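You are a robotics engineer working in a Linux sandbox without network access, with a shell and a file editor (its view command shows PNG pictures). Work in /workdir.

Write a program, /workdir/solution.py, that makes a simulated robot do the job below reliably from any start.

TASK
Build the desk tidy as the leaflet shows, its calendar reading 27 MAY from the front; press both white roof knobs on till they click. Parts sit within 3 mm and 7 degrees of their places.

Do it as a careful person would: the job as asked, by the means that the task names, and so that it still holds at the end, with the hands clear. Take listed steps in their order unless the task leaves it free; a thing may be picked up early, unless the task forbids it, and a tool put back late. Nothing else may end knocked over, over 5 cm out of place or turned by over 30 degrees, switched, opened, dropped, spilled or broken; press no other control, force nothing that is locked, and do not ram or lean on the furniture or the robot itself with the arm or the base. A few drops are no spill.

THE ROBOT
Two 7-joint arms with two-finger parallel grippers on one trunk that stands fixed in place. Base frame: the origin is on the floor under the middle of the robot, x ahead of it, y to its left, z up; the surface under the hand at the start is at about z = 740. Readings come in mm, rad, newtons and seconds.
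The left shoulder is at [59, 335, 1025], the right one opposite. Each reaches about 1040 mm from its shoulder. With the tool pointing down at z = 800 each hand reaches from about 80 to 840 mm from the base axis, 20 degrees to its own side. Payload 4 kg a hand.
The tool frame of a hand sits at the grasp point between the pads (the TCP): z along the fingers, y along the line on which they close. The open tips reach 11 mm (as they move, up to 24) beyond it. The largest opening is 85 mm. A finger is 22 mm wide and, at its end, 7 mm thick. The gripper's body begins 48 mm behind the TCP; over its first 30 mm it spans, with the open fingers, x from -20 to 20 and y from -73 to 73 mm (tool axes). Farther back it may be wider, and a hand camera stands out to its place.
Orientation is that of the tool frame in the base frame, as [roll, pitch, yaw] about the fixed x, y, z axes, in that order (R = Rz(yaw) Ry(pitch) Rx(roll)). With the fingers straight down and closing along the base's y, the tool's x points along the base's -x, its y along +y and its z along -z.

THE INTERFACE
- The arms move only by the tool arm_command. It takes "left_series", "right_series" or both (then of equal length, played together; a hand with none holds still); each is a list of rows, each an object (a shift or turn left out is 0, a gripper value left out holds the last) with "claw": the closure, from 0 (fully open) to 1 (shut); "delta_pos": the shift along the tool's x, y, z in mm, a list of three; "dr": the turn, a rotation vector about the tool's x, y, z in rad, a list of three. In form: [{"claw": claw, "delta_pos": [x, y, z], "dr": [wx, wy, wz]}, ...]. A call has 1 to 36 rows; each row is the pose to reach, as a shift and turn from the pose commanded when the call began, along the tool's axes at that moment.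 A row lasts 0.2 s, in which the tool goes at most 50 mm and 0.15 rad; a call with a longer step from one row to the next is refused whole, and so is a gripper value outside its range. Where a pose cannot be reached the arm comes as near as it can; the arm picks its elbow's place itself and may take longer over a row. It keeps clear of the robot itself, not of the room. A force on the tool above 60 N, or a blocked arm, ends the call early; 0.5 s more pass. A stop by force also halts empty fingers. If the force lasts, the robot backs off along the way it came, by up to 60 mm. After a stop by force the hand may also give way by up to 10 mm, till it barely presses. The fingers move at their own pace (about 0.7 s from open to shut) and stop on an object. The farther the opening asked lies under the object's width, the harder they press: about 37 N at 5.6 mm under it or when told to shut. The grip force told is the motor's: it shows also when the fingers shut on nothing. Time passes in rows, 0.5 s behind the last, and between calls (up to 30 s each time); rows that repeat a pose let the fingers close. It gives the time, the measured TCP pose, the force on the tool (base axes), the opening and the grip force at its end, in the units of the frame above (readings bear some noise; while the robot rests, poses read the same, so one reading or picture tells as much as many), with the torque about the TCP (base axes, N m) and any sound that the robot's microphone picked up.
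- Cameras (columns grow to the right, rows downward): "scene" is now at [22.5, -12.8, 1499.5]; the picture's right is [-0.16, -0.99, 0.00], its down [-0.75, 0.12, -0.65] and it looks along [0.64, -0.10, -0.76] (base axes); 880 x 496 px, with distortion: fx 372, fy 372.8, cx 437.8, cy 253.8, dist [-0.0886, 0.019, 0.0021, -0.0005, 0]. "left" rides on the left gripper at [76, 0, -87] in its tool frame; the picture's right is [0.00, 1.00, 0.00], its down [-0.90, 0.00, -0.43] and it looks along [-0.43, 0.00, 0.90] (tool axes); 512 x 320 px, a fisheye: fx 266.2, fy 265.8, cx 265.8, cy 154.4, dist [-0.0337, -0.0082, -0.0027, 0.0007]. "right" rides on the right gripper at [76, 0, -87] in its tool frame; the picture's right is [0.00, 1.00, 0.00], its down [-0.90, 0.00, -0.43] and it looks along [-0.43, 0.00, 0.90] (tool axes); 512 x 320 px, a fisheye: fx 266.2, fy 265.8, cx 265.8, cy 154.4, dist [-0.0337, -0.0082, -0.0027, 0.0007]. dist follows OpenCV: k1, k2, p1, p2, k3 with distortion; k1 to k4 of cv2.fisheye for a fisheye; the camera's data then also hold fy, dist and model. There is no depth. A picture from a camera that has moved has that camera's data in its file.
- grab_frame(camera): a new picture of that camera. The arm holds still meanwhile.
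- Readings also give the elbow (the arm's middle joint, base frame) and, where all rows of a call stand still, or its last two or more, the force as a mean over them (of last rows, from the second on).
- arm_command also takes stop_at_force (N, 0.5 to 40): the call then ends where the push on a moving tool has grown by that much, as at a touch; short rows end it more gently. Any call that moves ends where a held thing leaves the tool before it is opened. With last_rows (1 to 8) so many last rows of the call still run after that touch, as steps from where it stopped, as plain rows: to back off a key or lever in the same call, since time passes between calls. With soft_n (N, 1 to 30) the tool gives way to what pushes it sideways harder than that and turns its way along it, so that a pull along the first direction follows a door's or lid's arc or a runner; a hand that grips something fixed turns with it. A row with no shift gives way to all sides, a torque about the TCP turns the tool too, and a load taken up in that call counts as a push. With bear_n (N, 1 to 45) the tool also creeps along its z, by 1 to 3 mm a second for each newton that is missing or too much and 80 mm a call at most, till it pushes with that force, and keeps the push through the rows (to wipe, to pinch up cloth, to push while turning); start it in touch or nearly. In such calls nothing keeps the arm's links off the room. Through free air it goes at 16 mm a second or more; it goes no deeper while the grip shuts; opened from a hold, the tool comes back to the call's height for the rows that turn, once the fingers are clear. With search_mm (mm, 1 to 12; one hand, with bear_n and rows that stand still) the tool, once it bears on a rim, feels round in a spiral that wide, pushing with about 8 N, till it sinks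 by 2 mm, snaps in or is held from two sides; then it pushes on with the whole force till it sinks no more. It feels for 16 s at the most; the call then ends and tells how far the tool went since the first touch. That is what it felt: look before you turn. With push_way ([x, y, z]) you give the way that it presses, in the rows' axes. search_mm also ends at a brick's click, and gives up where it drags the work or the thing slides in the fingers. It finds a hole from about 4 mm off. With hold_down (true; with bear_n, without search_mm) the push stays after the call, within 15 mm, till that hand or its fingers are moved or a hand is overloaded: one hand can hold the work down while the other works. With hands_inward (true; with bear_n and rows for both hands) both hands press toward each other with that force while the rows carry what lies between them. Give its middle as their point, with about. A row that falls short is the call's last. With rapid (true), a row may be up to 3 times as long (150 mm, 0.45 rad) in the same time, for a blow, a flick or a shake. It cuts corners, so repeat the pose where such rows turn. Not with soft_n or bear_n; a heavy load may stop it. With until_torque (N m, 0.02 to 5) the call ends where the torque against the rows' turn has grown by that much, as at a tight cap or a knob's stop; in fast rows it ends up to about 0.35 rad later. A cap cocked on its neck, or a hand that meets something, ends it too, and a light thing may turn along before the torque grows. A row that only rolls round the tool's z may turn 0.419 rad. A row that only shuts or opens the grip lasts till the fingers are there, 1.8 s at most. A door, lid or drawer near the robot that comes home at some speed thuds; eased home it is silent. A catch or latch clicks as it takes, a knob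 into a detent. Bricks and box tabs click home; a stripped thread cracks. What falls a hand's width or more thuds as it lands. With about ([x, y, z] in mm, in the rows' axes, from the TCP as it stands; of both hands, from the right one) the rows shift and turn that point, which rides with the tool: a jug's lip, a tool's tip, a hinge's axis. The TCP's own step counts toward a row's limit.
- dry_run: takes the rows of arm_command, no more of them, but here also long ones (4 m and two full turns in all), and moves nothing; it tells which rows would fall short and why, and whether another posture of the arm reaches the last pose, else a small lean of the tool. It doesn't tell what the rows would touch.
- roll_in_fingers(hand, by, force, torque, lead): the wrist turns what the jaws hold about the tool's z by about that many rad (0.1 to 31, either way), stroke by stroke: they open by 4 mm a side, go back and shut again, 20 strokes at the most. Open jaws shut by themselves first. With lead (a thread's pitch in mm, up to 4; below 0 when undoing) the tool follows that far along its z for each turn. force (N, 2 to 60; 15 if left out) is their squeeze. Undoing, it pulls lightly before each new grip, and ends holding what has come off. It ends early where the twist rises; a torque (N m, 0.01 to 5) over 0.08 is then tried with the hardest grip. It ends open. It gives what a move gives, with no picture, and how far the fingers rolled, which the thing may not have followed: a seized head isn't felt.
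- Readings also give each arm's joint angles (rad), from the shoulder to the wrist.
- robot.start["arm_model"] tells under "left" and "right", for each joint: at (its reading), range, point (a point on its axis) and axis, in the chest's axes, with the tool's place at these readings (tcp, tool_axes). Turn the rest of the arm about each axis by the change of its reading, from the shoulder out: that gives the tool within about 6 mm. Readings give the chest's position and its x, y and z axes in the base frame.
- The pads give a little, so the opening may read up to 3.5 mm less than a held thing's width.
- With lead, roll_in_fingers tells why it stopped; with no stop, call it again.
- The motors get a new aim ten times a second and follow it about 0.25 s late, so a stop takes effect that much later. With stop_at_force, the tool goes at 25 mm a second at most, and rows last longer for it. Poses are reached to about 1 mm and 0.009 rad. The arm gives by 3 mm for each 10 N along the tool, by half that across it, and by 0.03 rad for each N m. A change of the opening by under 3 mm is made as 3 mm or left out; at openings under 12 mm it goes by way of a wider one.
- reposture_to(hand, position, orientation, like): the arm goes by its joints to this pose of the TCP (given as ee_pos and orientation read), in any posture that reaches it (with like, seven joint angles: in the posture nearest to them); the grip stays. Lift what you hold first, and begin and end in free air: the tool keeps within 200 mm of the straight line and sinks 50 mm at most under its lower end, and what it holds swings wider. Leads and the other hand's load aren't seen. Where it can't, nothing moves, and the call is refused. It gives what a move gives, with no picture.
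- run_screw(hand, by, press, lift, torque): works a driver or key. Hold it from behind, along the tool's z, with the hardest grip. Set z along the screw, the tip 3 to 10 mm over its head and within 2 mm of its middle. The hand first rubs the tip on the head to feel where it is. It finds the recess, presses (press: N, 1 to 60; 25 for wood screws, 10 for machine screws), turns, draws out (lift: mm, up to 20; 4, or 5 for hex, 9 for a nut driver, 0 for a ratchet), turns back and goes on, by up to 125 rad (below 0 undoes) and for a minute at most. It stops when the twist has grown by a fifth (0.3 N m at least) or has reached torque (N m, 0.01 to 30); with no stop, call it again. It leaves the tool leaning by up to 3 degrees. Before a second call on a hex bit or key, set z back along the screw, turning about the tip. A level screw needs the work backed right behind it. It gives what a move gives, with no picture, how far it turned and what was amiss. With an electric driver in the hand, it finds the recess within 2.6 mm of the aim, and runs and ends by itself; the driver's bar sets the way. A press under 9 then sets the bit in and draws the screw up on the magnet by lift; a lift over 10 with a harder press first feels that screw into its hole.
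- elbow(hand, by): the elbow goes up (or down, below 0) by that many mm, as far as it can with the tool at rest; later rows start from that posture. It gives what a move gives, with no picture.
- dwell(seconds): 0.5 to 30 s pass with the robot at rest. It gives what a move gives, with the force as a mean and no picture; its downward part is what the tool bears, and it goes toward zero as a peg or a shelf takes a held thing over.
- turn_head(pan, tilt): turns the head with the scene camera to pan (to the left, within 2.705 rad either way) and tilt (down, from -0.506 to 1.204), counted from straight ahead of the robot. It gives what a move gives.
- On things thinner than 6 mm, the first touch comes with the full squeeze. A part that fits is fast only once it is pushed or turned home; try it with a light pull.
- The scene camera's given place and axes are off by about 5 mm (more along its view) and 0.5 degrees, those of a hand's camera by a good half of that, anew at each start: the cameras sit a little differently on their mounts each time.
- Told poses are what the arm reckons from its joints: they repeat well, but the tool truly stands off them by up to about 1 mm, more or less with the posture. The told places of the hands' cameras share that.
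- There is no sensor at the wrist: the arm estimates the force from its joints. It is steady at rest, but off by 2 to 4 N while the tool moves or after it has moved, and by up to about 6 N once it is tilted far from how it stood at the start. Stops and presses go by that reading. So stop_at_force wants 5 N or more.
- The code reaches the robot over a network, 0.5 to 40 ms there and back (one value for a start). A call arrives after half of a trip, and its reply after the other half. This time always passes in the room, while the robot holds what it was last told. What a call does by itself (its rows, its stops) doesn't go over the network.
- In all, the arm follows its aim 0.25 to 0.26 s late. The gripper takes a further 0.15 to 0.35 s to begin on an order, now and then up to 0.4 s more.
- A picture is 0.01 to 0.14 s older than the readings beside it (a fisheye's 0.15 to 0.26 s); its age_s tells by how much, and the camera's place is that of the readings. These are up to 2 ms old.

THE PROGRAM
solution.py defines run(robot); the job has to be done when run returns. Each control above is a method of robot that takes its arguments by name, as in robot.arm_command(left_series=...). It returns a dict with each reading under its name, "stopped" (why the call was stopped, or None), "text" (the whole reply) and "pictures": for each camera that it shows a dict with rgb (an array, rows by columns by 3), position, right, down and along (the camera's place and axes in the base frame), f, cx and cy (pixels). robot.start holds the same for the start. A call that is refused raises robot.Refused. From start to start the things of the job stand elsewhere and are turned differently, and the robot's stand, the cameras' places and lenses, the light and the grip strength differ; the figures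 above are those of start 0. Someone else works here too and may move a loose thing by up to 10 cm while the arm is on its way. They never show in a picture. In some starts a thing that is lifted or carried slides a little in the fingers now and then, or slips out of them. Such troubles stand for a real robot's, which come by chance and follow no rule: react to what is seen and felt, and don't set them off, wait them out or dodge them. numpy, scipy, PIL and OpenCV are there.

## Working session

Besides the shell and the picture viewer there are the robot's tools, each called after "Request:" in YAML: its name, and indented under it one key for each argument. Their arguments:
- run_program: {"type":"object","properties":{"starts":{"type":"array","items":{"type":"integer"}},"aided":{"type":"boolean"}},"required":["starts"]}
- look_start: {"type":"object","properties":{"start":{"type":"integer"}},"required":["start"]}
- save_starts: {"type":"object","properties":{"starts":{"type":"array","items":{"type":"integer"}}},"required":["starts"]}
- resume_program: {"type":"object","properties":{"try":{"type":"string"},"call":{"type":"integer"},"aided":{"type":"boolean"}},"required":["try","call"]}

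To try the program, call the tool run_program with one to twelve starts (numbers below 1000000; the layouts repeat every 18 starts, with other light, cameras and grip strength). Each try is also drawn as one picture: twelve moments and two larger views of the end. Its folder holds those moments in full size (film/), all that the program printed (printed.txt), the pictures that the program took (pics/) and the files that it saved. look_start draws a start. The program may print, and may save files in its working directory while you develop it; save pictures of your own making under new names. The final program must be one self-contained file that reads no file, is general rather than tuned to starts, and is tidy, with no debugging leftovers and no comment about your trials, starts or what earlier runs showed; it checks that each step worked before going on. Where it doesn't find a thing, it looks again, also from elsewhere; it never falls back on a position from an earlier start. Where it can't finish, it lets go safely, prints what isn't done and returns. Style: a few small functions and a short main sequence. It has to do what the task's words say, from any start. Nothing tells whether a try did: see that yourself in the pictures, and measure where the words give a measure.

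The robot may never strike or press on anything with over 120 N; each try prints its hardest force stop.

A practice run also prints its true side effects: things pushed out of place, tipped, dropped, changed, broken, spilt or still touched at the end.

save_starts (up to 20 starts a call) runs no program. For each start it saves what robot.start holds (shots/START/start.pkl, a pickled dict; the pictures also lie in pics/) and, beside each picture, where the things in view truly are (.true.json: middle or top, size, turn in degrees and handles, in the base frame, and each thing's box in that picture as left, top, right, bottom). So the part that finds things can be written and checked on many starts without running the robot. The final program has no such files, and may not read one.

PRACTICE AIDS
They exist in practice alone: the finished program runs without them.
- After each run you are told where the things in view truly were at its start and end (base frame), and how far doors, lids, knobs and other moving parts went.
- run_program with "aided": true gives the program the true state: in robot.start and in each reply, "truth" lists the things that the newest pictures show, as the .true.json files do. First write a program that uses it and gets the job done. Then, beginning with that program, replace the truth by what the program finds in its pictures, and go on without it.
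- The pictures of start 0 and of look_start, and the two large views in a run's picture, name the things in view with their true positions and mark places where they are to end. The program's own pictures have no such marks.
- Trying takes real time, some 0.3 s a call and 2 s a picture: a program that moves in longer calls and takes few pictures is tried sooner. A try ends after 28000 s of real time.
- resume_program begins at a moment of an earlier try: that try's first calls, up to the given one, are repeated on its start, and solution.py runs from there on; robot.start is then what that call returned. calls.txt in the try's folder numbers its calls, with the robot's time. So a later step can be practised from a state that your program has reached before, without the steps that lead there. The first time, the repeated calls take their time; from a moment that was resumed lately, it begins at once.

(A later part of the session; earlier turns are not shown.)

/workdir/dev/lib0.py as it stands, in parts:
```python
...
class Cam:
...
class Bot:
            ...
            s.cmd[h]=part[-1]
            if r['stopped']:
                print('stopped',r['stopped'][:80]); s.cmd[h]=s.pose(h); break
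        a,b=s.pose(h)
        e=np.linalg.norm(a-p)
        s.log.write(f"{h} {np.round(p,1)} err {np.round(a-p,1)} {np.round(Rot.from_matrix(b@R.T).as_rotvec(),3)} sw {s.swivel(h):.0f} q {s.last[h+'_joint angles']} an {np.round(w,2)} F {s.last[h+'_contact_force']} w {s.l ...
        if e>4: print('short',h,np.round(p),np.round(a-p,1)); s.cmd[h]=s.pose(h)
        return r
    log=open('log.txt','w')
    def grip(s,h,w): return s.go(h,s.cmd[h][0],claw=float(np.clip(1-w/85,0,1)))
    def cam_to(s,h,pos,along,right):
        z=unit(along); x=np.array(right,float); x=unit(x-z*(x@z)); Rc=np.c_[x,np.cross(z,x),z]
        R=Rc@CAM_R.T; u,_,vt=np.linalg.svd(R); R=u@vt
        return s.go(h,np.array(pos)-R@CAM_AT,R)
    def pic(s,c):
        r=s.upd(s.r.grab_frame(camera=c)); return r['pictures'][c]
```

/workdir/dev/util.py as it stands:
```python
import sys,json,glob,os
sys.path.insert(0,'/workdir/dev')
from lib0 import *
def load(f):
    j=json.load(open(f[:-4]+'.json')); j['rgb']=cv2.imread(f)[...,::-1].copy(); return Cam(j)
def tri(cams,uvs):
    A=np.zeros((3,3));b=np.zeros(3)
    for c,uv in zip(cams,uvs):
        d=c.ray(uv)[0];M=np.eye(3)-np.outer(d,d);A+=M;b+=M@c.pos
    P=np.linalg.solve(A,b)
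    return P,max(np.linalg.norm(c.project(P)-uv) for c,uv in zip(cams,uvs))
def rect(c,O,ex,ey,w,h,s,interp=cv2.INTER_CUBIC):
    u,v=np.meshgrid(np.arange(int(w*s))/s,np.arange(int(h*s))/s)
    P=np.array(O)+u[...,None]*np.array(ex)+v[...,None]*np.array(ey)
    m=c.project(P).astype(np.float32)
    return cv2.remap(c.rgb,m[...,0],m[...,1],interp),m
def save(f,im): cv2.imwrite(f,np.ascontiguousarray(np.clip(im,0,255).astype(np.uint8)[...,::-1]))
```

Request:
run_program:
  starts: [0,1,2,3,4,5,6,7,8,9,10,11]
  aided: true

```text
start 0: the program ran to its end; ended at 156 s after 74 calls; force stops 0; side effects: none; picture: runs/008_start0/film.png
truly, at the start (base frame, mm): desk tidy base middle [582.0, -36.0, 746.0], turned 154.0 degrees; tidy back wall middle [788.0, -48.0, 783.0], turned -88.0 degrees; tall inner wall middle [735.0, 291.0, 798.0], turned -78.0 degrees; tall inner wall middle [762.0, 167.0, 798.0], turned -78.0 degrees; end wall middle [716.0, 380.0, 783.0], turned -78.0 degrees; end wall middle [744.0, 251.0, 783.0], turned -78.0 degrees; front panel middle [632.0, 330.0, 779.0], turned 102.0 degrees; front panel middle [654.0, 232.0, 779.0], turned -78.0 degrees; pen divider middle [753.0, 208.0, 779.0], turned -78.0 degrees; pen divider middle [725.0, 337.0, 779.0], turned -78.0 degrees; little drawer middle [474.0, -411.0, 752.0], turned 178.0 degrees; calendar shelf middle [436.0, -309.0, 757.0], turned 172.0 degrees; green month bar middle [495.0, -209.0, 746.0], turned -139.0 degrees; blue month bar middle [776.0, -400.0, 752.0], turned -6.0 degrees; white month bar middle [749.0, -456.0, 752.0], turned -179.0 degrees; pink date cube middle [616.0, -178.0, 758.0], turned -104.0 degrees
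truly, at the end (base frame, mm): desk tidy base middle [582.0, -36.0, 746.0], turned 154.0 degrees; tidy back wall middle [788.0, -48.0, 783.0], turned -88.0 degrees; tall inner wall middle [735.0, 291.0, 798.0], turned -78.0 degrees; tall inner wall middle [762.0, 167.0, 798.0], turned -78.0 degrees; end wall middle [716.0, 380.0, 783.0], turned -78.0 degrees; end wall middle [744.0, 251.0, 783.0], turned -78.0 degrees; front panel middle [632.0, 330.0, 779.0], turned 102.0 degrees; front panel middle [654.0, 232.0, 779.0], turned -78.0 degrees; pen divider middle [753.0, 208.0, 779.0], turned -78.0 degrees; pen divider middle [725.0, 337.0, 779.0], turned -78.0 degrees; little drawer middle [474.0, -411.0, 752.0], turned 178.0 degrees; calendar shelf middle [436.0, -309.0, 757.0], turned 172.0 degrees; green month bar middle [495.0, -209.0, 746.0], turned -139.0 degrees; blue month bar middle [776.0, -400.0, 752.0], turned -6.0 degrees; white month bar middle [749.0, -456.0, 752.0], turned -179.0 degrees; pink date cube middle [616.0, -178.0, 758.0], turned -104.0 degrees
short left [531.  -0. 863.] [ 7.7 -5.5  7. ]
short left [561. 285. 953.] [  8.1   0.2 -12.1]
short right [ 436. -404.  848.] [23.9 86.6  4.1]
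short right [ 397. -311.  853.] [ 44.3 -27.4  11.1]
short right [ 737. -396.  848.] [-5.5  5.5 -0.8]

start 1: the program ran to its end; ended at 125 s after 67 calls; force stops 0; side effects: none; picture: runs/008_start1/film.png
truly, at the start (base frame, mm): desk tidy base middle [472.0, -4.0, 746.0], turned 5.0 degrees; tidy back wall middle [668.0, -60.0, 783.0], turned -87.0 degrees; tall inner wall middle [601.0, 281.0, 798.0], turned -91.0 degrees; tall inner wall middle [599.0, 155.0, 798.0], turned -91.0 degrees; end wall middle [603.0, 372.0, 783.0], turned -91.0 degrees; end wall middle [601.0, 240.0, 783.0], turned -91.0 degrees; front panel middle [511.0, 343.0, 779.0], turned 89.0 degrees; front panel middle [509.0, 243.0, 779.0], turned -91.0 degrees; pen divider middle [600.0, 196.0, 779.0], turned -91.0 degrees; pen divider middle [602.0, 328.0, 779.0], turned -91.0 degrees; little drawer middle [752.0, -423.0, 756.0], turned -97.0 degrees; calendar shelf middle [323.0, -364.0, 757.0], turned -10.0 degrees; green month bar middle [544.0, -146.0, 746.0], turned 51.0 degrees; blue month bar middle [439.0, -180.0, 746.0], turned -75.0 degrees; white month bar middle [859.0, -222.0, 746.0], turned 101.0 degrees; pink date cube middle [655.0, -575.0, 758.0], turned -48.0 degrees
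truly, at the end (base frame, mm): desk tidy base middle [472.0, -4.0, 746.0], turned 5.0 degrees; tidy back wall middle [668.0, -60.0, 783.0], turned -87.0 degrees; tall inner wall middle [601.0, 281.0, 798.0], turned -91.0 degrees; tall inner wall middle [599.0, 155.0, 798.0], turned -91.0 degrees; end wall middle [603.0, 372.0, 783.0], turned -91.0 degrees; end wall middle [601.0, 240.0, 783.0], turned -91.0 degrees; front panel middle [511.0, 343.0, 779.0], turned 89.0 degrees; front panel middle [509.0, 243.0, 779.0], turned -91.0 degrees; pen divider middle [600.0, 196.0, 779.0], turned -91.0 degrees; pen divider middle [602.0, 328.0, 779.0], turned -91.0 degrees; little drawer middle [752.0, -423.0, 756.0], turned -97.0 degrees; calendar shelf middle [323.0, -364.0, 757.0], turned -10.0 degrees; green month bar middle [544.0, -146.0, 746.0], turned 51.0 degrees; blue month bar middle [439.0, -180.0, 746.0], turned -75.0 degrees; white month bar middle [859.0, -222.0, 746.0], turned 101.0 degrees; pink date cube middle [655.0, -575.0, 758.0], turned -48.0 degrees
short left [424.  35. 863.] [ 23.8 -19.3  13.2]
short left [607. -21. 894.] [-159.8   37.1  -18.1]
short left [456. 288. 893.] [31.2 -2.6 16.1]
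short left [ 210.  410. 1050.] [ 27.3 -13.9 -13.3]
short right [ 285. -359.  853.] [128.9 -38.7   9.5]
short right [ 508. -160.  842.] [-17.2 -37.8   2. ]
short right [ 403. -194.  842.] [43.  -0.8  1.3]
short right [ 821. -227.  842.] [-312.6   29.3    0.5]

start 2: the program ran to its end; ended at 142 s after 74 calls; force stops 0; side effects: none; picture: runs/008_start2/film.png
truly, at the start (base frame, mm): desk tidy base middle [695.0, -43.0, 746.0], turned -89.0 degrees; tidy back wall middle [790.0, 13.0, 783.0], turned -91.0 degrees; tall inner wall middle [682.0, 284.0, 798.0], turned -93.0 degrees; tall inner wall middle [677.0, 157.0, 798.0], turned -93.0 degrees; end wall middle [686.0, 374.0, 783.0], turned -93.0 degrees; end wall middle [681.0, 242.0, 783.0], turned -93.0 degrees; front panel middle [593.0, 348.0, 779.0], turned 87.0 degrees; front panel middle [589.0, 248.0, 779.0], turned -93.0 degrees; pen divider middle [679.0, 199.0, 779.0], turned -93.0 degrees; pen divider middle [685.0, 330.0, 779.0], turned -93.0 degrees; little drawer middle [514.0, -97.0, 752.0], turned -12.0 degrees; calendar shelf middle [475.0, -279.0, 757.0], turned 91.0 degrees; green month bar middle [817.0, -557.0, 746.0], turned 126.0 degrees; blue month bar middle [458.0, 51.0, 746.0], turned -124.0 degrees; white month bar middle [518.0, -518.0, 746.0], turned -154.0 degrees; pink date cube middle [667.0, -332.0, 764.0], turned -174.0 degrees
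truly, at the end (base frame, mm): desk tidy base middle [695.0, -43.0, 746.0], turned -89.0 degrees; tidy back wall middle [790.0, 13.0, 783.0], turned -91.0 degrees; tall inner wall middle [682.0, 284.0, 798.0], turned -93.0 degrees; tall inner wall middle [677.0, 157.0, 798.0], turned -93.0 degrees; end wall middle [686.0, 374.0, 783.0], turned -93.0 degrees; end wall middle [681.0, 242.0, 783.0], turned -93.0 degrees; front panel middle [593.0, 348.0, 779.0], turned 87.0 degrees; front panel middle [589.0, 248.0, 779.0], turned -93.0 degrees; pen divider middle [679.0, 199.0, 779.0], turned -93.0 degrees; pen divider middle [685.0, 330.0, 779.0], turned -93.0 degrees; little drawer middle [514.0, -97.0, 752.0], turned -12.0 degrees; calendar shelf middle [475.0, -279.0, 757.0], turned 91.0 degrees; green month bar middle [817.0, -557.0, 746.0], turned 126.0 degrees; blue month bar middle [458.0, 51.0, 746.0], turned -124.0 degrees; white month bar middle [518.0, -518.0, 746.0], turned -154.0 degrees; pink date cube middle [667.0, -332.0, 764.0], turned -174.0 degrees
short left [641. -11. 863.] [-13.6   7.6   7.7]
short left [506. 290. 953.] [ 14.5   0.2 -12.4]
short right [ 780. -546.  842.] [-8.4  6.5 -0.4]
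short right [430.  24. 842.] [ 134.9 -221.7    1.7]

start 3: the program ran to its end; ended at 136 s after 69 calls; force stops 0; side effects: none; picture: runs/008_start3/film.png
truly, at the start (base frame, mm): desk tidy base middle [602.0, 74.0, 746.0], turned -90.0 degrees; tidy back wall middle [716.0, 79.0, 783.0], turned -95.0 degrees; tall inner wall middle [567.0, 413.0, 798.0], turned -81.0 degrees; tall inner wall middle [587.0, 288.0, 798.0], turned -81.0 degrees; end wall middle [552.0, 503.0, 783.0], turned -81.0 degrees; end wall middle [574.0, 372.0, 783.0], turned -81.0 degrees; front panel middle [466.0, 457.0, 779.0], turned 99.0 degrees; front panel middle [483.0, 359.0, 779.0], turned -81.0 degrees; pen divider middle [581.0, 329.0, 779.0], turned -81.0 degrees; pen divider middle [559.0, 459.0, 779.0], turned -81.0 degrees; little drawer middle [671.0, -153.0, 758.0], turned 175.0 degrees; calendar shelf middle [412.0, -374.0, 757.0], turned 108.0 degrees; green month bar middle [557.0, -419.0, 746.0], turned -64.0 degrees; blue month bar middle [429.0, 63.0, 746.0], turned -2.0 degrees; white month bar middle [328.0, -174.0, 746.0], turned 72.0 degrees; pink date cube middle [622.0, -324.0, 764.0], turned 151.0 degrees
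truly, at the end (base frame, mm): desk tidy base middle [602.0, 74.0, 746.0], turned -90.0 degrees; tidy back wall middle [716.0, 79.0, 783.0], turned -95.0 degrees; tall inner wall middle [567.0, 413.0, 798.0], turned -81.0 degrees; tall inner wall middle [587.0, 288.0, 798.0], turned -81.0 degrees; end wall middle [552.0, 503.0, 783.0], turned -81.0 degrees; end wall middle [574.0, 372.0, 783.0], turned -81.0 degrees; front panel middle [466.0, 457.0, 779.0], turned 99.0 degrees; front panel middle [483.0, 359.0, 779.0], turned -81.0 degrees; pen divider middle [581.0, 329.0, 779.0], turned -81.0 degrees; pen divider middle [559.0, 459.0, 779.0], turned -81.0 degrees; little drawer middle [671.0, -153.0, 758.0], turned 175.0 degrees; calendar shelf middle [412.0, -374.0, 757.0], turned 108.0 degrees; green month bar middle [557.0, -419.0, 746.0], turned -64.0 degrees; blue month bar middle [429.0, 63.0, 746.0], turned -2.0 degrees; white month bar middle [328.0, -174.0, 746.0], turned 72.0 degrees; pink date cube middle [622.0, -324.0, 764.0], turned 151.0 degrees
short left [493. 396. 928.] [ 42.4 -83.6 -11.7]
short left [423. 386. 893.] [110.5 -70.7  23.7]
short right [ 634. -164.  854.] [-2.2  5.6  0.1]
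stopped stopped in row 18 (right hand): the arm was blocked (upper arm on something outs
short right [ 374. -369.  853.] [53.9 46.2  2.5]
stopped stopped in row 3 (right hand): the arm was blocked (upper arm on something outsi
short right [ 519. -412.  842.] [-80.   86.4  19.5]
short right [ 294. -194.  842.] [ 49.6 104.1   0.5]
short right [ 583. -324.  860.] [-5.5  7.2 -0.3]

start 4: the program ran to its end; ended at 117 s after 65 calls; force stops 0; side effects: none; picture: runs/008_start4/film.png
truly, at the start (base frame, mm): desk tidy base middle [624.0, 13.0, 746.0], turned -81.0 degrees; tidy back wall middle [786.0, 60.0, 783.0], turned -78.0 degrees; tall inner wall middle [744.0, 372.0, 798.0], turned -84.0 degrees; tall inner wall middle [759.0, 246.0, 798.0], turned -84.0 degrees; end wall middle [734.0, 462.0, 783.0], turned -84.0 degrees; end wall middle [749.0, 331.0, 783.0], turned -84.0 degrees; front panel middle [646.0, 421.0, 779.0], turned 96.0 degrees; front panel middle [658.0, 322.0, 779.0], turned -84.0 degrees; pen divider middle [754.0, 287.0, 779.0], turned -84.0 degrees; pen divider middle [739.0, 418.0, 779.0], turned -84.0 degrees; little drawer middle [458.0, 14.0, 752.0], turned -85.0 degrees; calendar shelf middle [861.0, -344.0, 761.0], turned 125.0 degrees; green month bar middle [720.0, -215.0, 752.0], turned -112.0 degrees; blue month bar middle [571.0, -247.0, 752.0], turned -152.0 degrees; white month bar middle [689.0, -387.0, 752.0], turned 116.0 degrees; pink date cube middle [777.0, -490.0, 758.0], turned -145.0 degrees
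truly, at the end (base frame, mm): desk tidy base middle [624.0, 13.0, 746.0], turned -81.0 degrees; tidy back wall middle [786.0, 60.0, 783.0], turned -78.0 degrees; tall inner wall middle [744.0, 372.0, 798.0], turned -84.0 degrees; tall inner wall middle [759.0, 246.0, 798.0], turned -84.0 degrees; end wall middle [734.0, 462.0, 783.0], turned -84.0 degrees; end wall middle [749.0, 331.0, 783.0], turned -84.0 degrees; front panel middle [646.0, 421.0, 779.0], turned 96.0 degrees; front panel middle [658.0, 322.0, 779.0], turned -84.0 degrees; pen divider middle [754.0, 287.0, 779.0], turned -84.0 degrees; pen divider middle [739.0, 418.0, 779.0], turned -84.0 degrees; little drawer middle [458.0, 14.0, 752.0], turned -85.0 degrees; calendar shelf middle [861.0, -344.0, 761.0], turned 125.0 degrees; green month bar middle [720.0, -215.0, 752.0], turned -112.0 degrees; blue month bar middle [571.0, -247.0, 752.0], turned -152.0 degrees; white month bar middle [689.0, -387.0, 752.0], turned 116.0 degrees; pink date cube middle [777.0, -490.0, 758.0], turned -145.0 degrees
short left [669. 361. 928.] [ 16.5 -95.1 -11.5]
short left [599. 357. 893.] [ 87.  -91.2  23.1]
short right [429. -11. 848.] [ 9.6 -0.2 -0.1]

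start 5: the program ran to its end; ended at 123 s after 65 calls; force stops 0; side effects: none; picture: runs/008_start5/film.png
truly, at the start (base frame, mm): desk tidy base middle [540.0, -95.0, 746.0], turned -130.0 degrees; tidy back wall middle [740.0, -86.0, 783.0], turned -88.0 degrees; tall inner wall middle [695.0, 256.0, 798.0], turned -81.0 degrees; tall inner wall middle [715.0, 131.0, 798.0], turned -81.0 degrees; end wall middle [680.0, 345.0, 783.0], turned -81.0 degrees; end wall middle [701.0, 215.0, 783.0], turned -81.0 degrees; front panel middle [594.0, 300.0, 779.0], turned 99.0 degrees; front panel middle [610.0, 201.0, 779.0], turned -81.0 degrees; pen divider middle [709.0, 171.0, 779.0], turned -81.0 degrees; pen divider middle [687.0, 302.0, 779.0], turned -81.0 degrees; little drawer middle [544.0, -582.0, 752.0], turned -173.0 degrees; calendar shelf middle [667.0, -615.0, 757.0], turned 6.0 degrees; green month bar middle [341.0, -507.0, 746.0], turned -85.0 degrees; blue month bar middle [872.0, -293.0, 746.0], turned 180.0 degrees; white month bar middle [870.0, -524.0, 746.0], turned -17.0 degrees; pink date cube middle [409.0, -395.0, 758.0], turned -95.0 degrees
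truly, at the end (base frame, mm): desk tidy base middle [540.0, -95.0, 746.0], turned -130.0 degrees; tidy back wall middle [740.0, -86.0, 783.0], turned -88.0 degrees; tall inner wall middle [695.0, 256.0, 798.0], turned -81.0 degrees; tall inner wall middle [715.0, 131.0, 798.0], turned -81.0 degrees; end wall middle [680.0, 345.0, 783.0], turned -81.0 degrees; end wall middle [701.0, 215.0, 783.0], turned -81.0 degrees; front panel middle [594.0, 300.0, 779.0], turned 99.0 degrees; front panel middle [610.0, 201.0, 779.0], turned -81.0 degrees; pen divider middle [709.0, 171.0, 779.0], turned -81.0 degrees; pen divider middle [687.0, 302.0, 779.0], turned -81.0 degrees; little drawer middle [544.0, -582.0, 752.0], turned -173.0 degrees; calendar shelf middle [667.0, -615.0, 757.0], turned 6.0 degrees; green month bar middle [341.0, -507.0, 746.0], turned -85.0 degrees; blue month bar middle [872.0, -293.0, 746.0], turned 180.0 degrees; white month bar middle [870.0, -524.0, 746.0], turned -17.0 degrees; pink date cube middle [409.0, -395.0, 758.0], turned -95.0 degrees
short left [493. -54. 863.] [ 17.5 -15.9  15.2]
short left [620. 248. 928.] [ 18.2 -98.4 -11.6]
short left [ 210.  410. 1050.] [ 94.6 -87.6 -26.8]
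stopped stopped in row 1 (right hand): the arm was blocked (upper arm on something outsi
short right [ 308. -486.  842.] [185.4 -63.7  22.7]
short right [ 371. -388.  854.] [ 58.8 -16.   -1. ]

start 6: the program ran to its end; ended at 134 s after 66 calls; force stops 0; side effects: none; picture: runs/008_start6/film.png
truly, at the start (base frame, mm): desk tidy base middle [576.0, -10.0, 746.0], turned -167.0 degrees; tidy back wall middle [822.0, 31.0, 783.0], turned -84.0 degrees; tall inner wall middle [720.0, 350.0, 798.0], turned -120.0 degrees; tall inner wall middle [657.0, 240.0, 798.0], turned -120.0 degrees; end wall middle [765.0, 428.0, 783.0], turned -120.0 degrees; end wall middle [700.0, 314.0, 783.0], turned -120.0 degrees; front panel middle [670.0, 448.0, 779.0], turned 60.0 degrees; front panel middle [620.0, 361.0, 779.0], turned -120.0 degrees; pen divider middle [678.0, 276.0, 779.0], turned -120.0 degrees; pen divider middle [743.0, 390.0, 779.0], turned -120.0 degrees; little drawer middle [953.0, -305.0, 752.0], turned 175.0 degrees; calendar shelf middle [831.0, -474.0, 757.0], turned 97.0 degrees; green month bar middle [487.0, -293.0, 746.0], turned -14.0 degrees; blue month bar middle [742.0, 7.0, 746.0], turned -94.0 degrees; white month bar middle [556.0, -471.0, 746.0], turned 170.0 degrees; pink date cube middle [664.0, -184.0, 764.0], turned 108.0 degrees
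truly, at the end (base frame, mm): desk tidy base middle [576.0, -10.0, 746.0], turned -167.0 degrees; tidy back wall middle [822.0, 31.0, 783.0], turned -84.0 degrees; tall inner wall middle [720.0, 350.0, 798.0], turned -120.0 degrees; tall inner wall middle [657.0, 240.0, 798.0], turned -120.0 degrees; end wall middle [765.0, 428.0, 783.0], turned -120.0 degrees; end wall middle [700.0, 314.0, 783.0], turned -120.0 degrees; front panel middle [670.0, 448.0, 779.0], turned 60.0 degrees; front panel middle [620.0, 361.0, 779.0], turned -120.0 degrees; pen divider middle [678.0, 276.0, 779.0], turned -120.0 degrees; pen divider middle [743.0, 390.0, 779.0], turned -120.0 degrees; little drawer middle [953.0, -305.0, 752.0], turned 175.0 degrees; calendar shelf middle [831.0, -474.0, 757.0], turned 97.0 degrees; green month bar middle [487.0, -293.0, 746.0], turned -14.0 degrees; blue month bar middle [742.0, 7.0, 746.0], turned -94.0 degrees; white month bar middle [556.0, -471.0, 746.0], turned 170.0 degrees; pink date cube middle [664.0, -184.0, 764.0], turned 108.0 degrees
short right [523. -43. 863.] [28.7 18.1 15.1]
short right [ 448. -296.  842.] [ 7.3 -5.3 -0.5]
short right [707. -10. 842.] [-237.8 -274.6   -0.6]
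short right [ 626. -193.  860.] [-2.  -7.6 -0.5]
stopped stopped in row 6 (right hand): the arm was blocked; the commanded pose is now th
short right [ 210. -410. 1050.] [249.8 137.1 -84.2]

start 7: the program ran to its end; ended at 147 s after 72 calls; force stops 0; side effects: none; picture: runs/008_start7/film.png
truly, at the start (base frame, mm): desk tidy base middle [479.0, 92.0, 746.0], turned -177.0 degrees; tidy back wall middle [687.0, 47.0, 783.0], turned -93.0 degrees; tall inner wall middle [593.0, 407.0, 798.0], turned -64.0 degrees; tall inner wall middle [649.0, 293.0, 798.0], turned -64.0 degrees; end wall middle [554.0, 488.0, 783.0], turned -64.0 degrees; end wall middle [611.0, 370.0, 783.0], turned -64.0 degrees; front panel middle [484.0, 420.0, 779.0], turned 116.0 degrees; front panel middle [528.0, 330.0, 779.0], turned -64.0 degrees; pen divider middle [630.0, 330.0, 779.0], turned -64.0 degrees; pen divider middle [573.0, 449.0, 779.0], turned -64.0 degrees; little drawer middle [567.0, -213.0, 758.0], turned -82.0 degrees; calendar shelf middle [513.0, -37.0, 757.0], turned -161.0 degrees; green month bar middle [500.0, -470.0, 746.0], turned 113.0 degrees; blue month bar middle [531.0, -137.0, 752.0], turned -1.0 degrees; white month bar middle [725.0, -264.0, 749.0], turned -4.0 degrees; pink date cube middle [416.0, -337.0, 761.0], turned 34.0 degrees
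truly, at the end (base frame, mm): desk tidy base middle [479.0, 92.0, 746.0], turned -177.0 degrees; tidy back wall middle [687.0, 47.0, 783.0], turned -93.0 degrees; tall inner wall middle [593.0, 407.0, 798.0], turned -64.0 degrees; tall inner wall middle [649.0, 293.0, 798.0], turned -64.0 degrees; end wall middle [554.0, 488.0, 783.0], turned -64.0 degrees; end wall middle [611.0, 370.0, 783.0], turned -64.0 degrees; front panel middle [484.0, 420.0, 779.0], turned 116.0 degrees; front panel middle [528.0, 330.0, 779.0], turned -64.0 degrees; pen divider middle [630.0, 330.0, 779.0], turned -64.0 degrees; pen divider middle [573.0, 449.0, 779.0], turned -64.0 degrees; little drawer middle [567.0, -213.0, 758.0], turned -82.0 degrees; calendar shelf middle [513.0, -37.0, 757.0], turned -161.0 degrees; green month bar middle [500.0, -470.0, 746.0], turned 113.0 degrees; blue month bar middle [531.0, -137.0, 752.0], turned -1.0 degrees; white month bar middle [725.0, -264.0, 749.0], turned -4.0 degrees; pink date cube middle [416.0, -337.0, 761.0], turned 34.0 degrees
short left [621.  77. 894.] [-4.   1.1 -0.5]
short left [524. 379. 928.] [  59.9 -199.5  -22.7]
short left [454. 372. 893.] [ 56.7 -84.    6.7]
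short left [ 210.  410. 1050.] [ 65.8 -32.6 -24.3]
short right [ 529. -222.  854.] [-19.4  57.6   1. ]
short right [ 686. -268.  845.] [-4.4  3.2  0.8]
short right [ 377. -336.  857.] [228.2  55.8  -8.4]

start 8: the program ran to its end; ended at 134 s after 69 calls; force stops 0; side effects: none; picture: runs/008_start8/film.png
truly, at the start (base frame, mm): desk tidy base middle [472.0, 38.0, 746.0], turned -138.0 degrees; tidy back wall middle [728.0, 64.0, 783.0], turned -88.0 degrees; tall inner wall middle [572.0, 399.0, 798.0], turned -107.0 degrees; tall inner wall middle [535.0, 278.0, 798.0], turned -107.0 degrees; end wall middle [598.0, 485.0, 783.0], turned -107.0 degrees; end wall middle [560.0, 359.0, 783.0], turned -107.0 degrees; front panel middle [501.0, 483.0, 779.0], turned 73.0 degrees; front panel middle [472.0, 387.0, 779.0], turned -107.0 degrees; pen divider middle [547.0, 317.0, 779.0], turned -107.0 degrees; pen divider middle [586.0, 443.0, 779.0], turned -107.0 degrees; little drawer middle [627.0, -247.0, 758.0], turned -155.0 degrees; calendar shelf middle [498.0, -447.0, 757.0], turned -11.0 degrees; green month bar middle [745.0, -415.0, 746.0], turned 107.0 degrees; blue month bar middle [446.0, -255.0, 746.0], turned -55.0 degrees; white month bar middle [496.0, -327.0, 749.0], turned -156.0 degrees; pink date cube middle [564.0, -124.0, 764.0], turned 33.0 degrees
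truly, at the end (base frame, mm): desk tidy base middle [472.0, 38.0, 746.0], turned -138.0 degrees; tidy back wall middle [728.0, 64.0, 783.0], turned -88.0 degrees; tall inner wall middle [572.0, 399.0, 798.0], turned -107.0 degrees; tall inner wall middle [535.0, 278.0, 798.0], turned -107.0 degrees; end wall middle [598.0, 485.0, 783.0], turned -107.0 degrees; end wall middle [560.0, 359.0, 783.0], turned -107.0 degrees; front panel middle [501.0, 483.0, 779.0], turned 73.0 degrees; front panel middle [472.0, 387.0, 779.0], turned -107.0 degrees; pen divider middle [547.0, 317.0, 779.0], turned -107.0 degrees; pen divider middle [586.0, 443.0, 779.0], turned -107.0 degrees; little drawer middle [627.0, -247.0, 758.0], turned -155.0 degrees; calendar shelf middle [498.0, -447.0, 757.0], turned -11.0 degrees; green month bar middle [745.0, -415.0, 746.0], turned 107.0 degrees; blue month bar middle [446.0, -255.0, 746.0], turned -55.0 degrees; white month bar middle [496.0, -327.0, 749.0], turned -156.0 degrees; pink date cube middle [564.0, -124.0, 764.0], turned 33.0 degrees
short left [497. 403. 928.] [ 4.7 -8.6 -0.2]
short left [427. 391. 893.] [35.1  6.8 22.1]
short left [ 210.  410. 1050.] [ 38.3  -1.3 -20.6]
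short right [ 589. -253.  854.] [-29.4  49.5   1. ]
short right [ 461. -437.  853.] [ 98.8 234.    2.1]
short right [ 706. -410.  842.] [-145.3  205.2   12.2]
stopped stopped in row 13 (right hand): the arm was blocked (upper arm on something outs
short right [ 408. -262.  842.] [23.1 12.9 -0.5]
stopped stopped in row 6 (right hand): the arm was blocked (upper arm on something outsi
short right [ 457. -327.  845.] [-4.2 20.   0.5]
stopped stopped in row 14 (right hand): the arm was blocked (upper arm on something outs
short right [ 528. -139.  860.] [-21.5 -40.   -1.5]
stopped stopped in row 3 (right hand): the arm was blocked (upper arm on something outsi
short right [ 210. -410. 1050.] [ 256.9  234.3 -126.3]

start 9: the program ran to its end; ended at 139 s after 73 calls; force stops 0; side effects: none; picture: runs/008_start9/film.png
truly, at the start (base frame, mm): desk tidy base middle [551.0, 13.0, 746.0], turned -90.0 degrees; tidy back wall middle [662.0, -5.0, 783.0], turned -95.0 degrees; tall inner wall middle [661.0, 347.0, 798.0], turned -86.0 degrees; tall inner wall middle [669.0, 221.0, 798.0], turned -86.0 degrees; end wall middle [655.0, 438.0, 783.0], turned -86.0 degrees; end wall middle [663.0, 306.0, 783.0], turned -86.0 degrees; front panel middle [565.0, 401.0, 779.0], turned 94.0 degrees; front panel middle [571.0, 301.0, 779.0], turned -86.0 degrees; pen divider middle [666.0, 262.0, 779.0], turned -86.0 degrees; pen divider middle [657.0, 394.0, 779.0], turned -86.0 degrees; little drawer middle [373.0, -62.0, 752.0], turned 46.0 degrees; calendar shelf middle [845.0, -238.0, 757.0], turned -82.0 degrees; green month bar middle [404.0, -191.0, 746.0], turned 153.0 degrees; blue month bar middle [429.0, 20.0, 746.0], turned -7.0 degrees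; white month bar middle [553.0, -216.0, 752.0], turned 156.0 degrees; pink date cube middle [685.0, -477.0, 758.0], turned -95.0 degrees
truly, at the end (base frame, mm): desk tidy base middle [551.0, 13.0, 746.0], turned -90.0 degrees; tidy back wall middle [662.0, -5.0, 783.0], turned -95.0 degrees; tall inner wall middle [661.0, 347.0, 798.0], turned -86.0 degrees; tall inner wall middle [669.0, 221.0, 798.0], turned -86.0 degrees; end wall middle [655.0, 438.0, 783.0], turned -86.0 degrees; end wall middle [663.0, 306.0, 783.0], turned -86.0 degrees; front panel middle [565.0, 401.0, 779.0], turned 94.0 degrees; front panel middle [571.0, 301.0, 779.0], turned -86.0 degrees; pen divider middle [666.0, 262.0, 779.0], turned -86.0 degrees; pen divider middle [657.0, 394.0, 779.0], turned -86.0 degrees; little drawer middle [373.0, -62.0, 752.0], turned 46.0 degrees; calendar shelf middle [845.0, -238.0, 757.0], turned -82.0 degrees; green month bar middle [404.0, -191.0, 746.0], turned 153.0 degrees; blue month bar middle [429.0, 20.0, 746.0], turned -7.0 degrees; white month bar middle [553.0, -216.0, 752.0], turned 156.0 degrees; pink date cube middle [685.0, -477.0, 758.0], turned -95.0 degrees
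short left [599.  30. 894.] [ -0.7 -11.8   2.6]
short left [585. 339. 928.] [-4.2 -1.9  0.1]
short left [514. 338. 893.] [53.7 -0.6 27.8]
short right [500. -23. 863.] [27.2 19.4 14.4]
short right [344. -87. 848.] [183.6  84.   29.2]
short right [ 368. -206.  842.] [51.2 -3.7  1.8]
short right [401.  -7. 842.] [  4.7 -47.4   0.5]
stopped stopped in row 10 (right hand): the arm was blocked (upper arm on something outs
short right [ 210. -410. 1050.] [ 39.6  -8.6 -14. ]

start 10: the program crashed; ended at 57 s after 29 calls; force stops 0; side effects: none; picture: runs/008_start10/film.png
truly, at the start (base frame, mm): desk tidy base middle [360.0, 64.0, 746.0], turned 12.0 degrees; tidy back wall middle [666.0, -59.0, 783.0], turned -67.0 degrees; tall inner wall middle [516.0, 313.0, 798.0], turned -105.0 degrees; tall inner wall middle [484.0, 191.0, 798.0], turned -105.0 degrees; end wall middle [539.0, 401.0, 783.0], turned -105.0 degrees; end wall middle [505.0, 274.0, 783.0], turned -105.0 degrees; front panel middle [442.0, 395.0, 779.0], turned 75.0 degrees; front panel middle [417.0, 298.0, 779.0], turned -105.0 degrees; pen divider middle [494.0, 231.0, 779.0], turned -105.0 degrees; pen divider middle [528.0, 359.0, 779.0], turned -105.0 degrees; little drawer middle [683.0, -483.0, 758.0], turned -25.0 degrees; calendar shelf middle [491.0, -82.0, 757.0], turned -6.0 degrees; green month bar middle [368.0, -192.0, 746.0], turned -117.0 degrees; blue month bar middle [554.0, -36.0, 746.0], turned -91.0 degrees; white month bar middle [587.0, -408.0, 752.0], turned 17.0 degrees; pink date cube middle [482.0, -271.0, 763.0], turned 35.0 degrees
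truly, at the end (base frame, mm): desk tidy base middle [360.0, 64.0, 746.0], turned 12.0 degrees; tidy back wall middle [666.0, -59.0, 783.0], turned -67.0 degrees; tall inner wall middle [516.0, 313.0, 798.0], turned -105.0 degrees; tall inner wall middle [484.0, 191.0, 798.0], turned -105.0 degrees; end wall middle [539.0, 401.0, 783.0], turned -105.0 degrees; end wall middle [505.0, 274.0, 783.0], turned -105.0 degrees; front panel middle [442.0, 395.0, 779.0], turned 75.0 degrees; front panel middle [417.0, 298.0, 779.0], turned -105.0 degrees; pen divider middle [494.0, 231.0, 779.0], turned -105.0 degrees; pen divider middle [528.0, 359.0, 779.0], turned -105.0 degrees; little drawer middle [683.0, -483.0, 758.0], turned -25.0 degrees; calendar shelf middle [491.0, -82.0, 757.0], turned -6.0 degrees; green month bar middle [368.0, -192.0, 746.0], turned -117.0 degrees; blue month bar middle [554.0, -36.0, 746.0], turned -91.0 degrees; white month bar middle [587.0, -408.0, 752.0], turned 17.0 degrees; pink date cube middle [482.0, -271.0, 763.0], turned 35.0 degrees
short left [313. 105. 863.] [ 15.7 -15.   10.9]
short left [440. 321. 928.] [ 44.  -94.2 -10. ]
solution.py:52: RuntimeWarning: invalid value encountered in arccos
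  a=np.arccos(d[2]/L)+np.arccos((Lc*Lc+314.3**2-420.8**2)/(2*Lc*314.3))
  r = _umath_linalg.det(a, signature=signature)
Traceback (most recent call last):
  File "solution.py", line 128, in run
    look(h,m,'rack',tilt=25,d=260); look(h,m,'rack',tilt=55,d=260)
                                    ~~~~^^^^^^^^^^^^^^^^^^^^^^^^^^
  File "solution.py", line 111, in look
    if b.wrist(h,p,R)[1]<715: break
       ~~~~~~~^^^^^^^
  File "solution.py", line 55, in wrist
    F,L=s.forearm(h,p,R[:,2]); return Rot.from_matrix(F.T@R@Rz(np.pi)).as_euler('ZYZ'),L
                                      ~~~~~~~~~~~~~~~^^^^^^^^^^^^^^^^^
  File "scipy/spatial/transform/_rotation.pyx", line 1159, in scipy.spatial.transform._rotation.Rotation.from_matrix
numpy.linalg.LinAlgError: SVD did not converge

start 11: the program ran to its end; ended at 156 s after 70 calls; force stops 0; side effects: none; picture: runs/008_start11/film.png
truly, at the start (base frame, mm): desk tidy base middle [449.0, 39.0, 746.0], turned 11.0 degrees; tidy back wall middle [725.0, -15.0, 783.0], turned -91.0 degrees; tall inner wall middle [601.0, 304.0, 798.0], turned -110.0 degrees; tall inner wall middle [558.0, 185.0, 798.0], turned -110.0 degrees; end wall middle [632.0, 390.0, 783.0], turned -110.0 degrees; end wall middle [587.0, 265.0, 783.0], turned -110.0 degrees; front panel middle [534.0, 392.0, 779.0], turned 70.0 degrees; front panel middle [501.0, 297.0, 779.0], turned -110.0 degrees; pen divider middle [572.0, 224.0, 779.0], turned -110.0 degrees; pen divider middle [617.0, 348.0, 779.0], turned -110.0 degrees; little drawer middle [887.0, -513.0, 752.0], turned -25.0 degrees; calendar shelf middle [664.0, -470.0, 761.0], turned -8.0 degrees; green month bar middle [362.0, -221.0, 746.0],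 turned 81.0 degrees; blue month bar middle [576.0, -78.0, 746.0], turned 2.0 degrees; white month bar middle [639.0, -265.0, 752.0], turned -168.0 degrees; pink date cube middle [479.0, -432.0, 758.0], turned 133.0 degrees
truly, at the end (base frame, mm): desk tidy base middle [449.0, 39.0, 746.0], turned 11.0 degrees; tidy back wall middle [725.0, -15.0, 783.0], turned -91.0 degrees; tall inner wall middle [601.0, 304.0, 798.0], turned -110.0 degrees; tall inner wall middle [558.0, 185.0, 798.0], turned -110.0 degrees; end wall middle [632.0, 390.0, 783.0], turned -110.0 degrees; end wall middle [587.0, 265.0, 783.0], turned -110.0 degrees; front panel middle [534.0, 392.0, 779.0], turned 70.0 degrees; front panel middle [501.0, 297.0, 779.0], turned -110.0 degrees; pen divider middle [572.0, 224.0, 779.0], turned -110.0 degrees; pen divider middle [617.0, 348.0, 779.0], turned -110.0 degrees; little drawer middle [887.0, -513.0, 752.0], turned -25.0 degrees; calendar shelf middle [664.0, -470.0, 761.0], turned -8.0 degrees; green month bar middle [362.0, -221.0, 746.0], turned 81.0 degrees; blue month bar middle [576.0, -78.0, 746.0], turned 2.0 degrees; white month bar middle [639.0, -265.0, 752.0], turned -168.0 degrees; pink date cube middle [479.0, -432.0, 758.0], turned 133.0 degrees
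short left [661.  18. 894.] [ -8.6 -37.7   6.8]
short left [526. 316. 928.] [ 2.4 -6.4 -1.4]
short left [456. 318. 893.] [30.6 -9.6 18.6]
short right [ 849. -505.  848.] [-8.1 11.2  1.5]
short right [ 326. -234.  842.] [ 90.4 -75.9   6.7]
```

```bash
cd /workdir; grep -h elbow runs/008*/log.txt | head -20; cat runs/008*/printed.txt | head
```

```text
elbow 22 -> 16 dt 1.2 [ 0.  -0.1 -0.2]
elbow 32 -> 4 dt 2.0 [-0.   0.   0.3]
elbow -44 -> -42 dt 0.9 [ 0.   0.  -0.1]
elbow -62 -> -13 dt 2.5 [-0.3 -0.   0.4]
elbow -29 -> -14 dt 1.6 [-0.1  0.1  1. ]
elbow 101 -> 38 dt 2.8 [-0.5  0.7 -0.7]
elbow -40 -> -14 dt 1.8 [-0.2 -0.2  0.8]
elbow 117 -> 117 dt 0.8 [-0.1 -0.2 -0.1]
elbow 90 -> 15 dt 3.7 [ 0.5 -0.2  0.1]
elbow 45 -> 6 dt 3.0 [-0.5  0.2  0.9]
elbow 33 -> 18 dt 1.5 [-0.4  0.1  0.3]
elbow 34 -> 10 dt 1.9 [-0.2  0.2  0.5]
elbow 87 -> 86 dt 0.9 [ 0.   0.3 -0.3]
elbow 86 -> 84 dt 0.9 [0.1 0.1 0.1]
elbow 74 -> 11 dt 3.4 [ 0.3 -0.2  0.6]
elbow 42 -> 16 dt 1.9 [-0.9 -0.2  0. ]
elbow 59 -> 8 dt 3.0 [-0.5 -0.3 -0.2]
elbow 34 -> 20 dt 1.4 [-0.2 -0.6  0.1]
elbow 59 -> 38 dt 1.6 [ 0.  -0.1  0.7]
elbow 42 -> 34 dt 1.2 [-2.3 -0.7 -0.1]
short left [531.  -0. 863.] [ 7.7 -5.5  7. ]
short left [561. 285. 953.] [  8.1   0.2 -12.1]
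short right [ 436. -404.  848.] [23.9 86.6  4.1]
short right [ 397. -311.  853.] [ 44.3 -27.4  11.1]
short right [ 737. -396.  848.] [-5.5  5.5 -0.8]
short left [424.  35. 863.] [ 23.8 -19.3  13.2]
short left [607. -21. 894.] [-159.8   37.1  -18.1]
short left [456. 288. 893.] [31.2 -2.6 16.1]
short left [ 210.  410. 1050.] [ 27.3 -13.9 -13.3]
short right [ 285. -359.  853.] [128.9 -38.7   9.5]
```

```bash
cd /workdir; sed -E 's/\] \[[^]]*\] sw/] sw/; s/ F \[.*//; s/  +/ /g' runs/008_start8/log.txt | cut -c1-150 | sed -n '1,3p;8,40p'
```

```text
right [ 210. -410. 1050.] err [-0.5 0. 0.1] sw 7 q [-0.805, -0.342, -0.183, 2.103, -0.068, 1.374, 0.644] an [ 0. 1.37 -0.49]
left [ 210. 410. 1050.] err [0.3 0.4 0.4] sw -20 q [-1.253, -0.382, -0.447, 2.091, -0.166, 1.403, 0.862] an [0. 1.37 0.49]
elbow -20 -> -12 dt 1.3 [-0.1 0. 0.3]
left [472. 38. 890.] err [ 0.1 0.2 -0.2] sw 18 q [0.339, 0.66, -0.461, 1.525, 0.328, 1.03, 0.482] an [0. 1. 0.75]
left [472. 38. 890.] err [-0.2 0.5 -0.7] sw 33 q [0.147, 0.763, -0.822, 1.522, 0.597, 1.117, 1.721] an [0. 1. 2.2]
left [421.1 74.1 862.9] err [ 0. 0. -0.3] sw -4 q [0.754, 0.435, 0.19, 2.499, 0.185, -0.496, -0.187] an [-3.14 0.48 3.14]
left [660.8 90.8 894. ] err [ 0.1 0.2 -0.3] sw -2 q [0.435, 0.618, 0.087, 1.901, 0.284, -0.166, -0.305] an [ 3.14 0.16 -3.14]
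left [497.1 402.6 928. ] err [ 4.7 -8.6 -0.2] sw 0 q [-0.105, 0.229, 0.054, 2.149, 3.077, -0.321, 3.039] an [ 0. 0.33 -0. ]
left [427.5 391.1 893.1] err [35.1 6.8 22.1] sw 59 q [-1.23, 0.838, -1.607, 2.487, 1.878, 0.949, 0.483] an [-3.14 1.48 3.14]
elbow 59 -> 11 dt 3.2 [ 0.6 -0.6 -0.2]
left [ 210. 410. 1050.] err [ 38.3 -1.3 -20.6] sw -3 q [-0.62, -0.311, -0.112, 2.162, 3.061, -1.192, 3.06] an [0. 1.37 0.49]
right [472. 38. 920.] err [-0.1 -0.1 0. ] sw -35 q [0.332, 0.819, -0.805, 1.274, 0.578, 1.286, -0.405] an [ 0. 1.17 -0. ]
elbow -35 -> -7 dt 2.0 [-0. -0.1 0.3]
right [472. 38. 890.] err [ 0.1 -0.2 0.1] sw -29 q [0.382, 0.81, -0.668, 1.326, 0.51, 1.175, 1.834] an [ 0. 1.09 -2.2 ]
right [472. 38. 890.] err [-0. -0.2 0.1] sw -14 q [0.557, 0.737, -0.312, 1.332, 0.23, 1.112, 0.579] an [ 0. 1.09 -0.75]
right [472. 38. 890.] err [0.3 0.1 0.3] sw 1 q [0.759, 0.705, 0.063, 1.346, -0.049, 1.091, -0.71] an [0. 1.09 0.75]
right [472. 38. 890.] err [-0.4 0.2 -0.3] sw 15 q [0.962, 0.728, 0.428, 1.358, -0.311, 1.122, -1.97] an [0. 1.09 2.2 ]
right [425.5 -3.6 862.9] err [-0.1 0.3 0.4] sw 5 q [0.901, 0.478, 0.227, 2.354, 0.257, -0.394, -0.283] an [-3.14 0.38 3.14]
right [ 588.6 -252.6 854. ] err [-29.4 49.5 1. ] sw 122 q [0.951, 1.754, 2.196, 2.154, 1.159, -2.046, 3.06] an [ 0. 0.04 -0. ]
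elbow 122 -> 122 dt 0.8 [0. 0. 0.1]
right [ 460.5 -437. 853. ] err [ 98.8 234. 2.1] sw 123 q [0.951, 1.756, 2.199, 2.15, 1.162, -2.046, 3.068] an [ 3.14 0.18 -3.14]
elbow 123 -> 123 dt 0.8 [-0.1 -0.1 0. ]
right [ 706.5 -410.2 842. ] err [-145.3 205.2 12.2] sw 124 q [0.944, 1.768, 2.21, 2.145, 1.155, -2.051, 3.061] an [ 0. 0.23 -0. ]
elbow 124 -> 124 dt 0.8 [-0.1 0. -0.1]
right [ 407.9 -262.4 842. ] err [23.1 12.9 -0.5] sw -41 q [-0.574, 0.73, -1.169, 2.527, -1.126, -0.796, 1.805] an [-3.14 0.35 3.14]
elbow -41 -> -30 dt 1.3 [ 0.1 -0.5 0. ]
right [ 457.2 -327.3 845. ] err [-4.2 20. 0.5] sw -32 q [-0.674, 0.616, -1.009, 2.471, -1.11, -0.6, 1.244] an [ 3.14 0.25 -3.14]
elbow -32 -> -2 dt 3.2 [-0.4 -1.5 -0.4]
right [ 528.1 -138.7 860. ] err [-21.5 -40. -1.5] sw -52 q [-0.489, 0.894, -1.297, 2.222, -1.389, -0.892, -3.06] an [ 0. 0.01 -0. ]
elbow -52 -> -51 dt 0.9 [ 0.8 -3.2 0. ]
right [ 476.6 -178.7 918.5] err [ 0.6 -2.6 0.4] sw -47 q [-0.597, 0.703, -1.438, 2.232, -1.644, -0.838, -2.932] an [-0.26 0.14 -1.34]
right [ 210. -410. 1050.] err [ 256.9 234.3 -126.3] sw -44 q [-0.6, 0.661, -1.442, 2.229, -1.714, -0.805, -2.763] an [ 0. 1.37 -0.49]
elbow -44 -> -5 dt 3.1 [-0.1 0.1 -0.2]
```

```bash
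cd /workdir/dev; cat >> util.py <<'EOF'
def data(k):
    D=pickle.load(open(f'/workdir/runs/008_start{k}/data.pkl','rb'))
    for v in D.values():
        for p in v: p['rgb']=cv2.imdecode(np.frombuffer(p['rgb'],np.uint8),1)
    return D
KS=[0,1,2,3,4,5,6,7,8,9,11]
EOF
sed -i "s/    log=open('log.txt','w')/    log=None/" lib0.py
python - <<'EOF'
from util import *
ims=[]
for k in (0,5,6,9):
    c=Cam(data(k)['scene'][0])
    im,_=rect(c,[1150,750,740],[0,-1,0],[-1,0,0],1550,950,.55)
    ims.append(im)
save('/tmp/a.png',np.vstack([np.hstack(ims[:2]),np.hstack(ims[2:])]))
EOF
```

```text
(no output)
```

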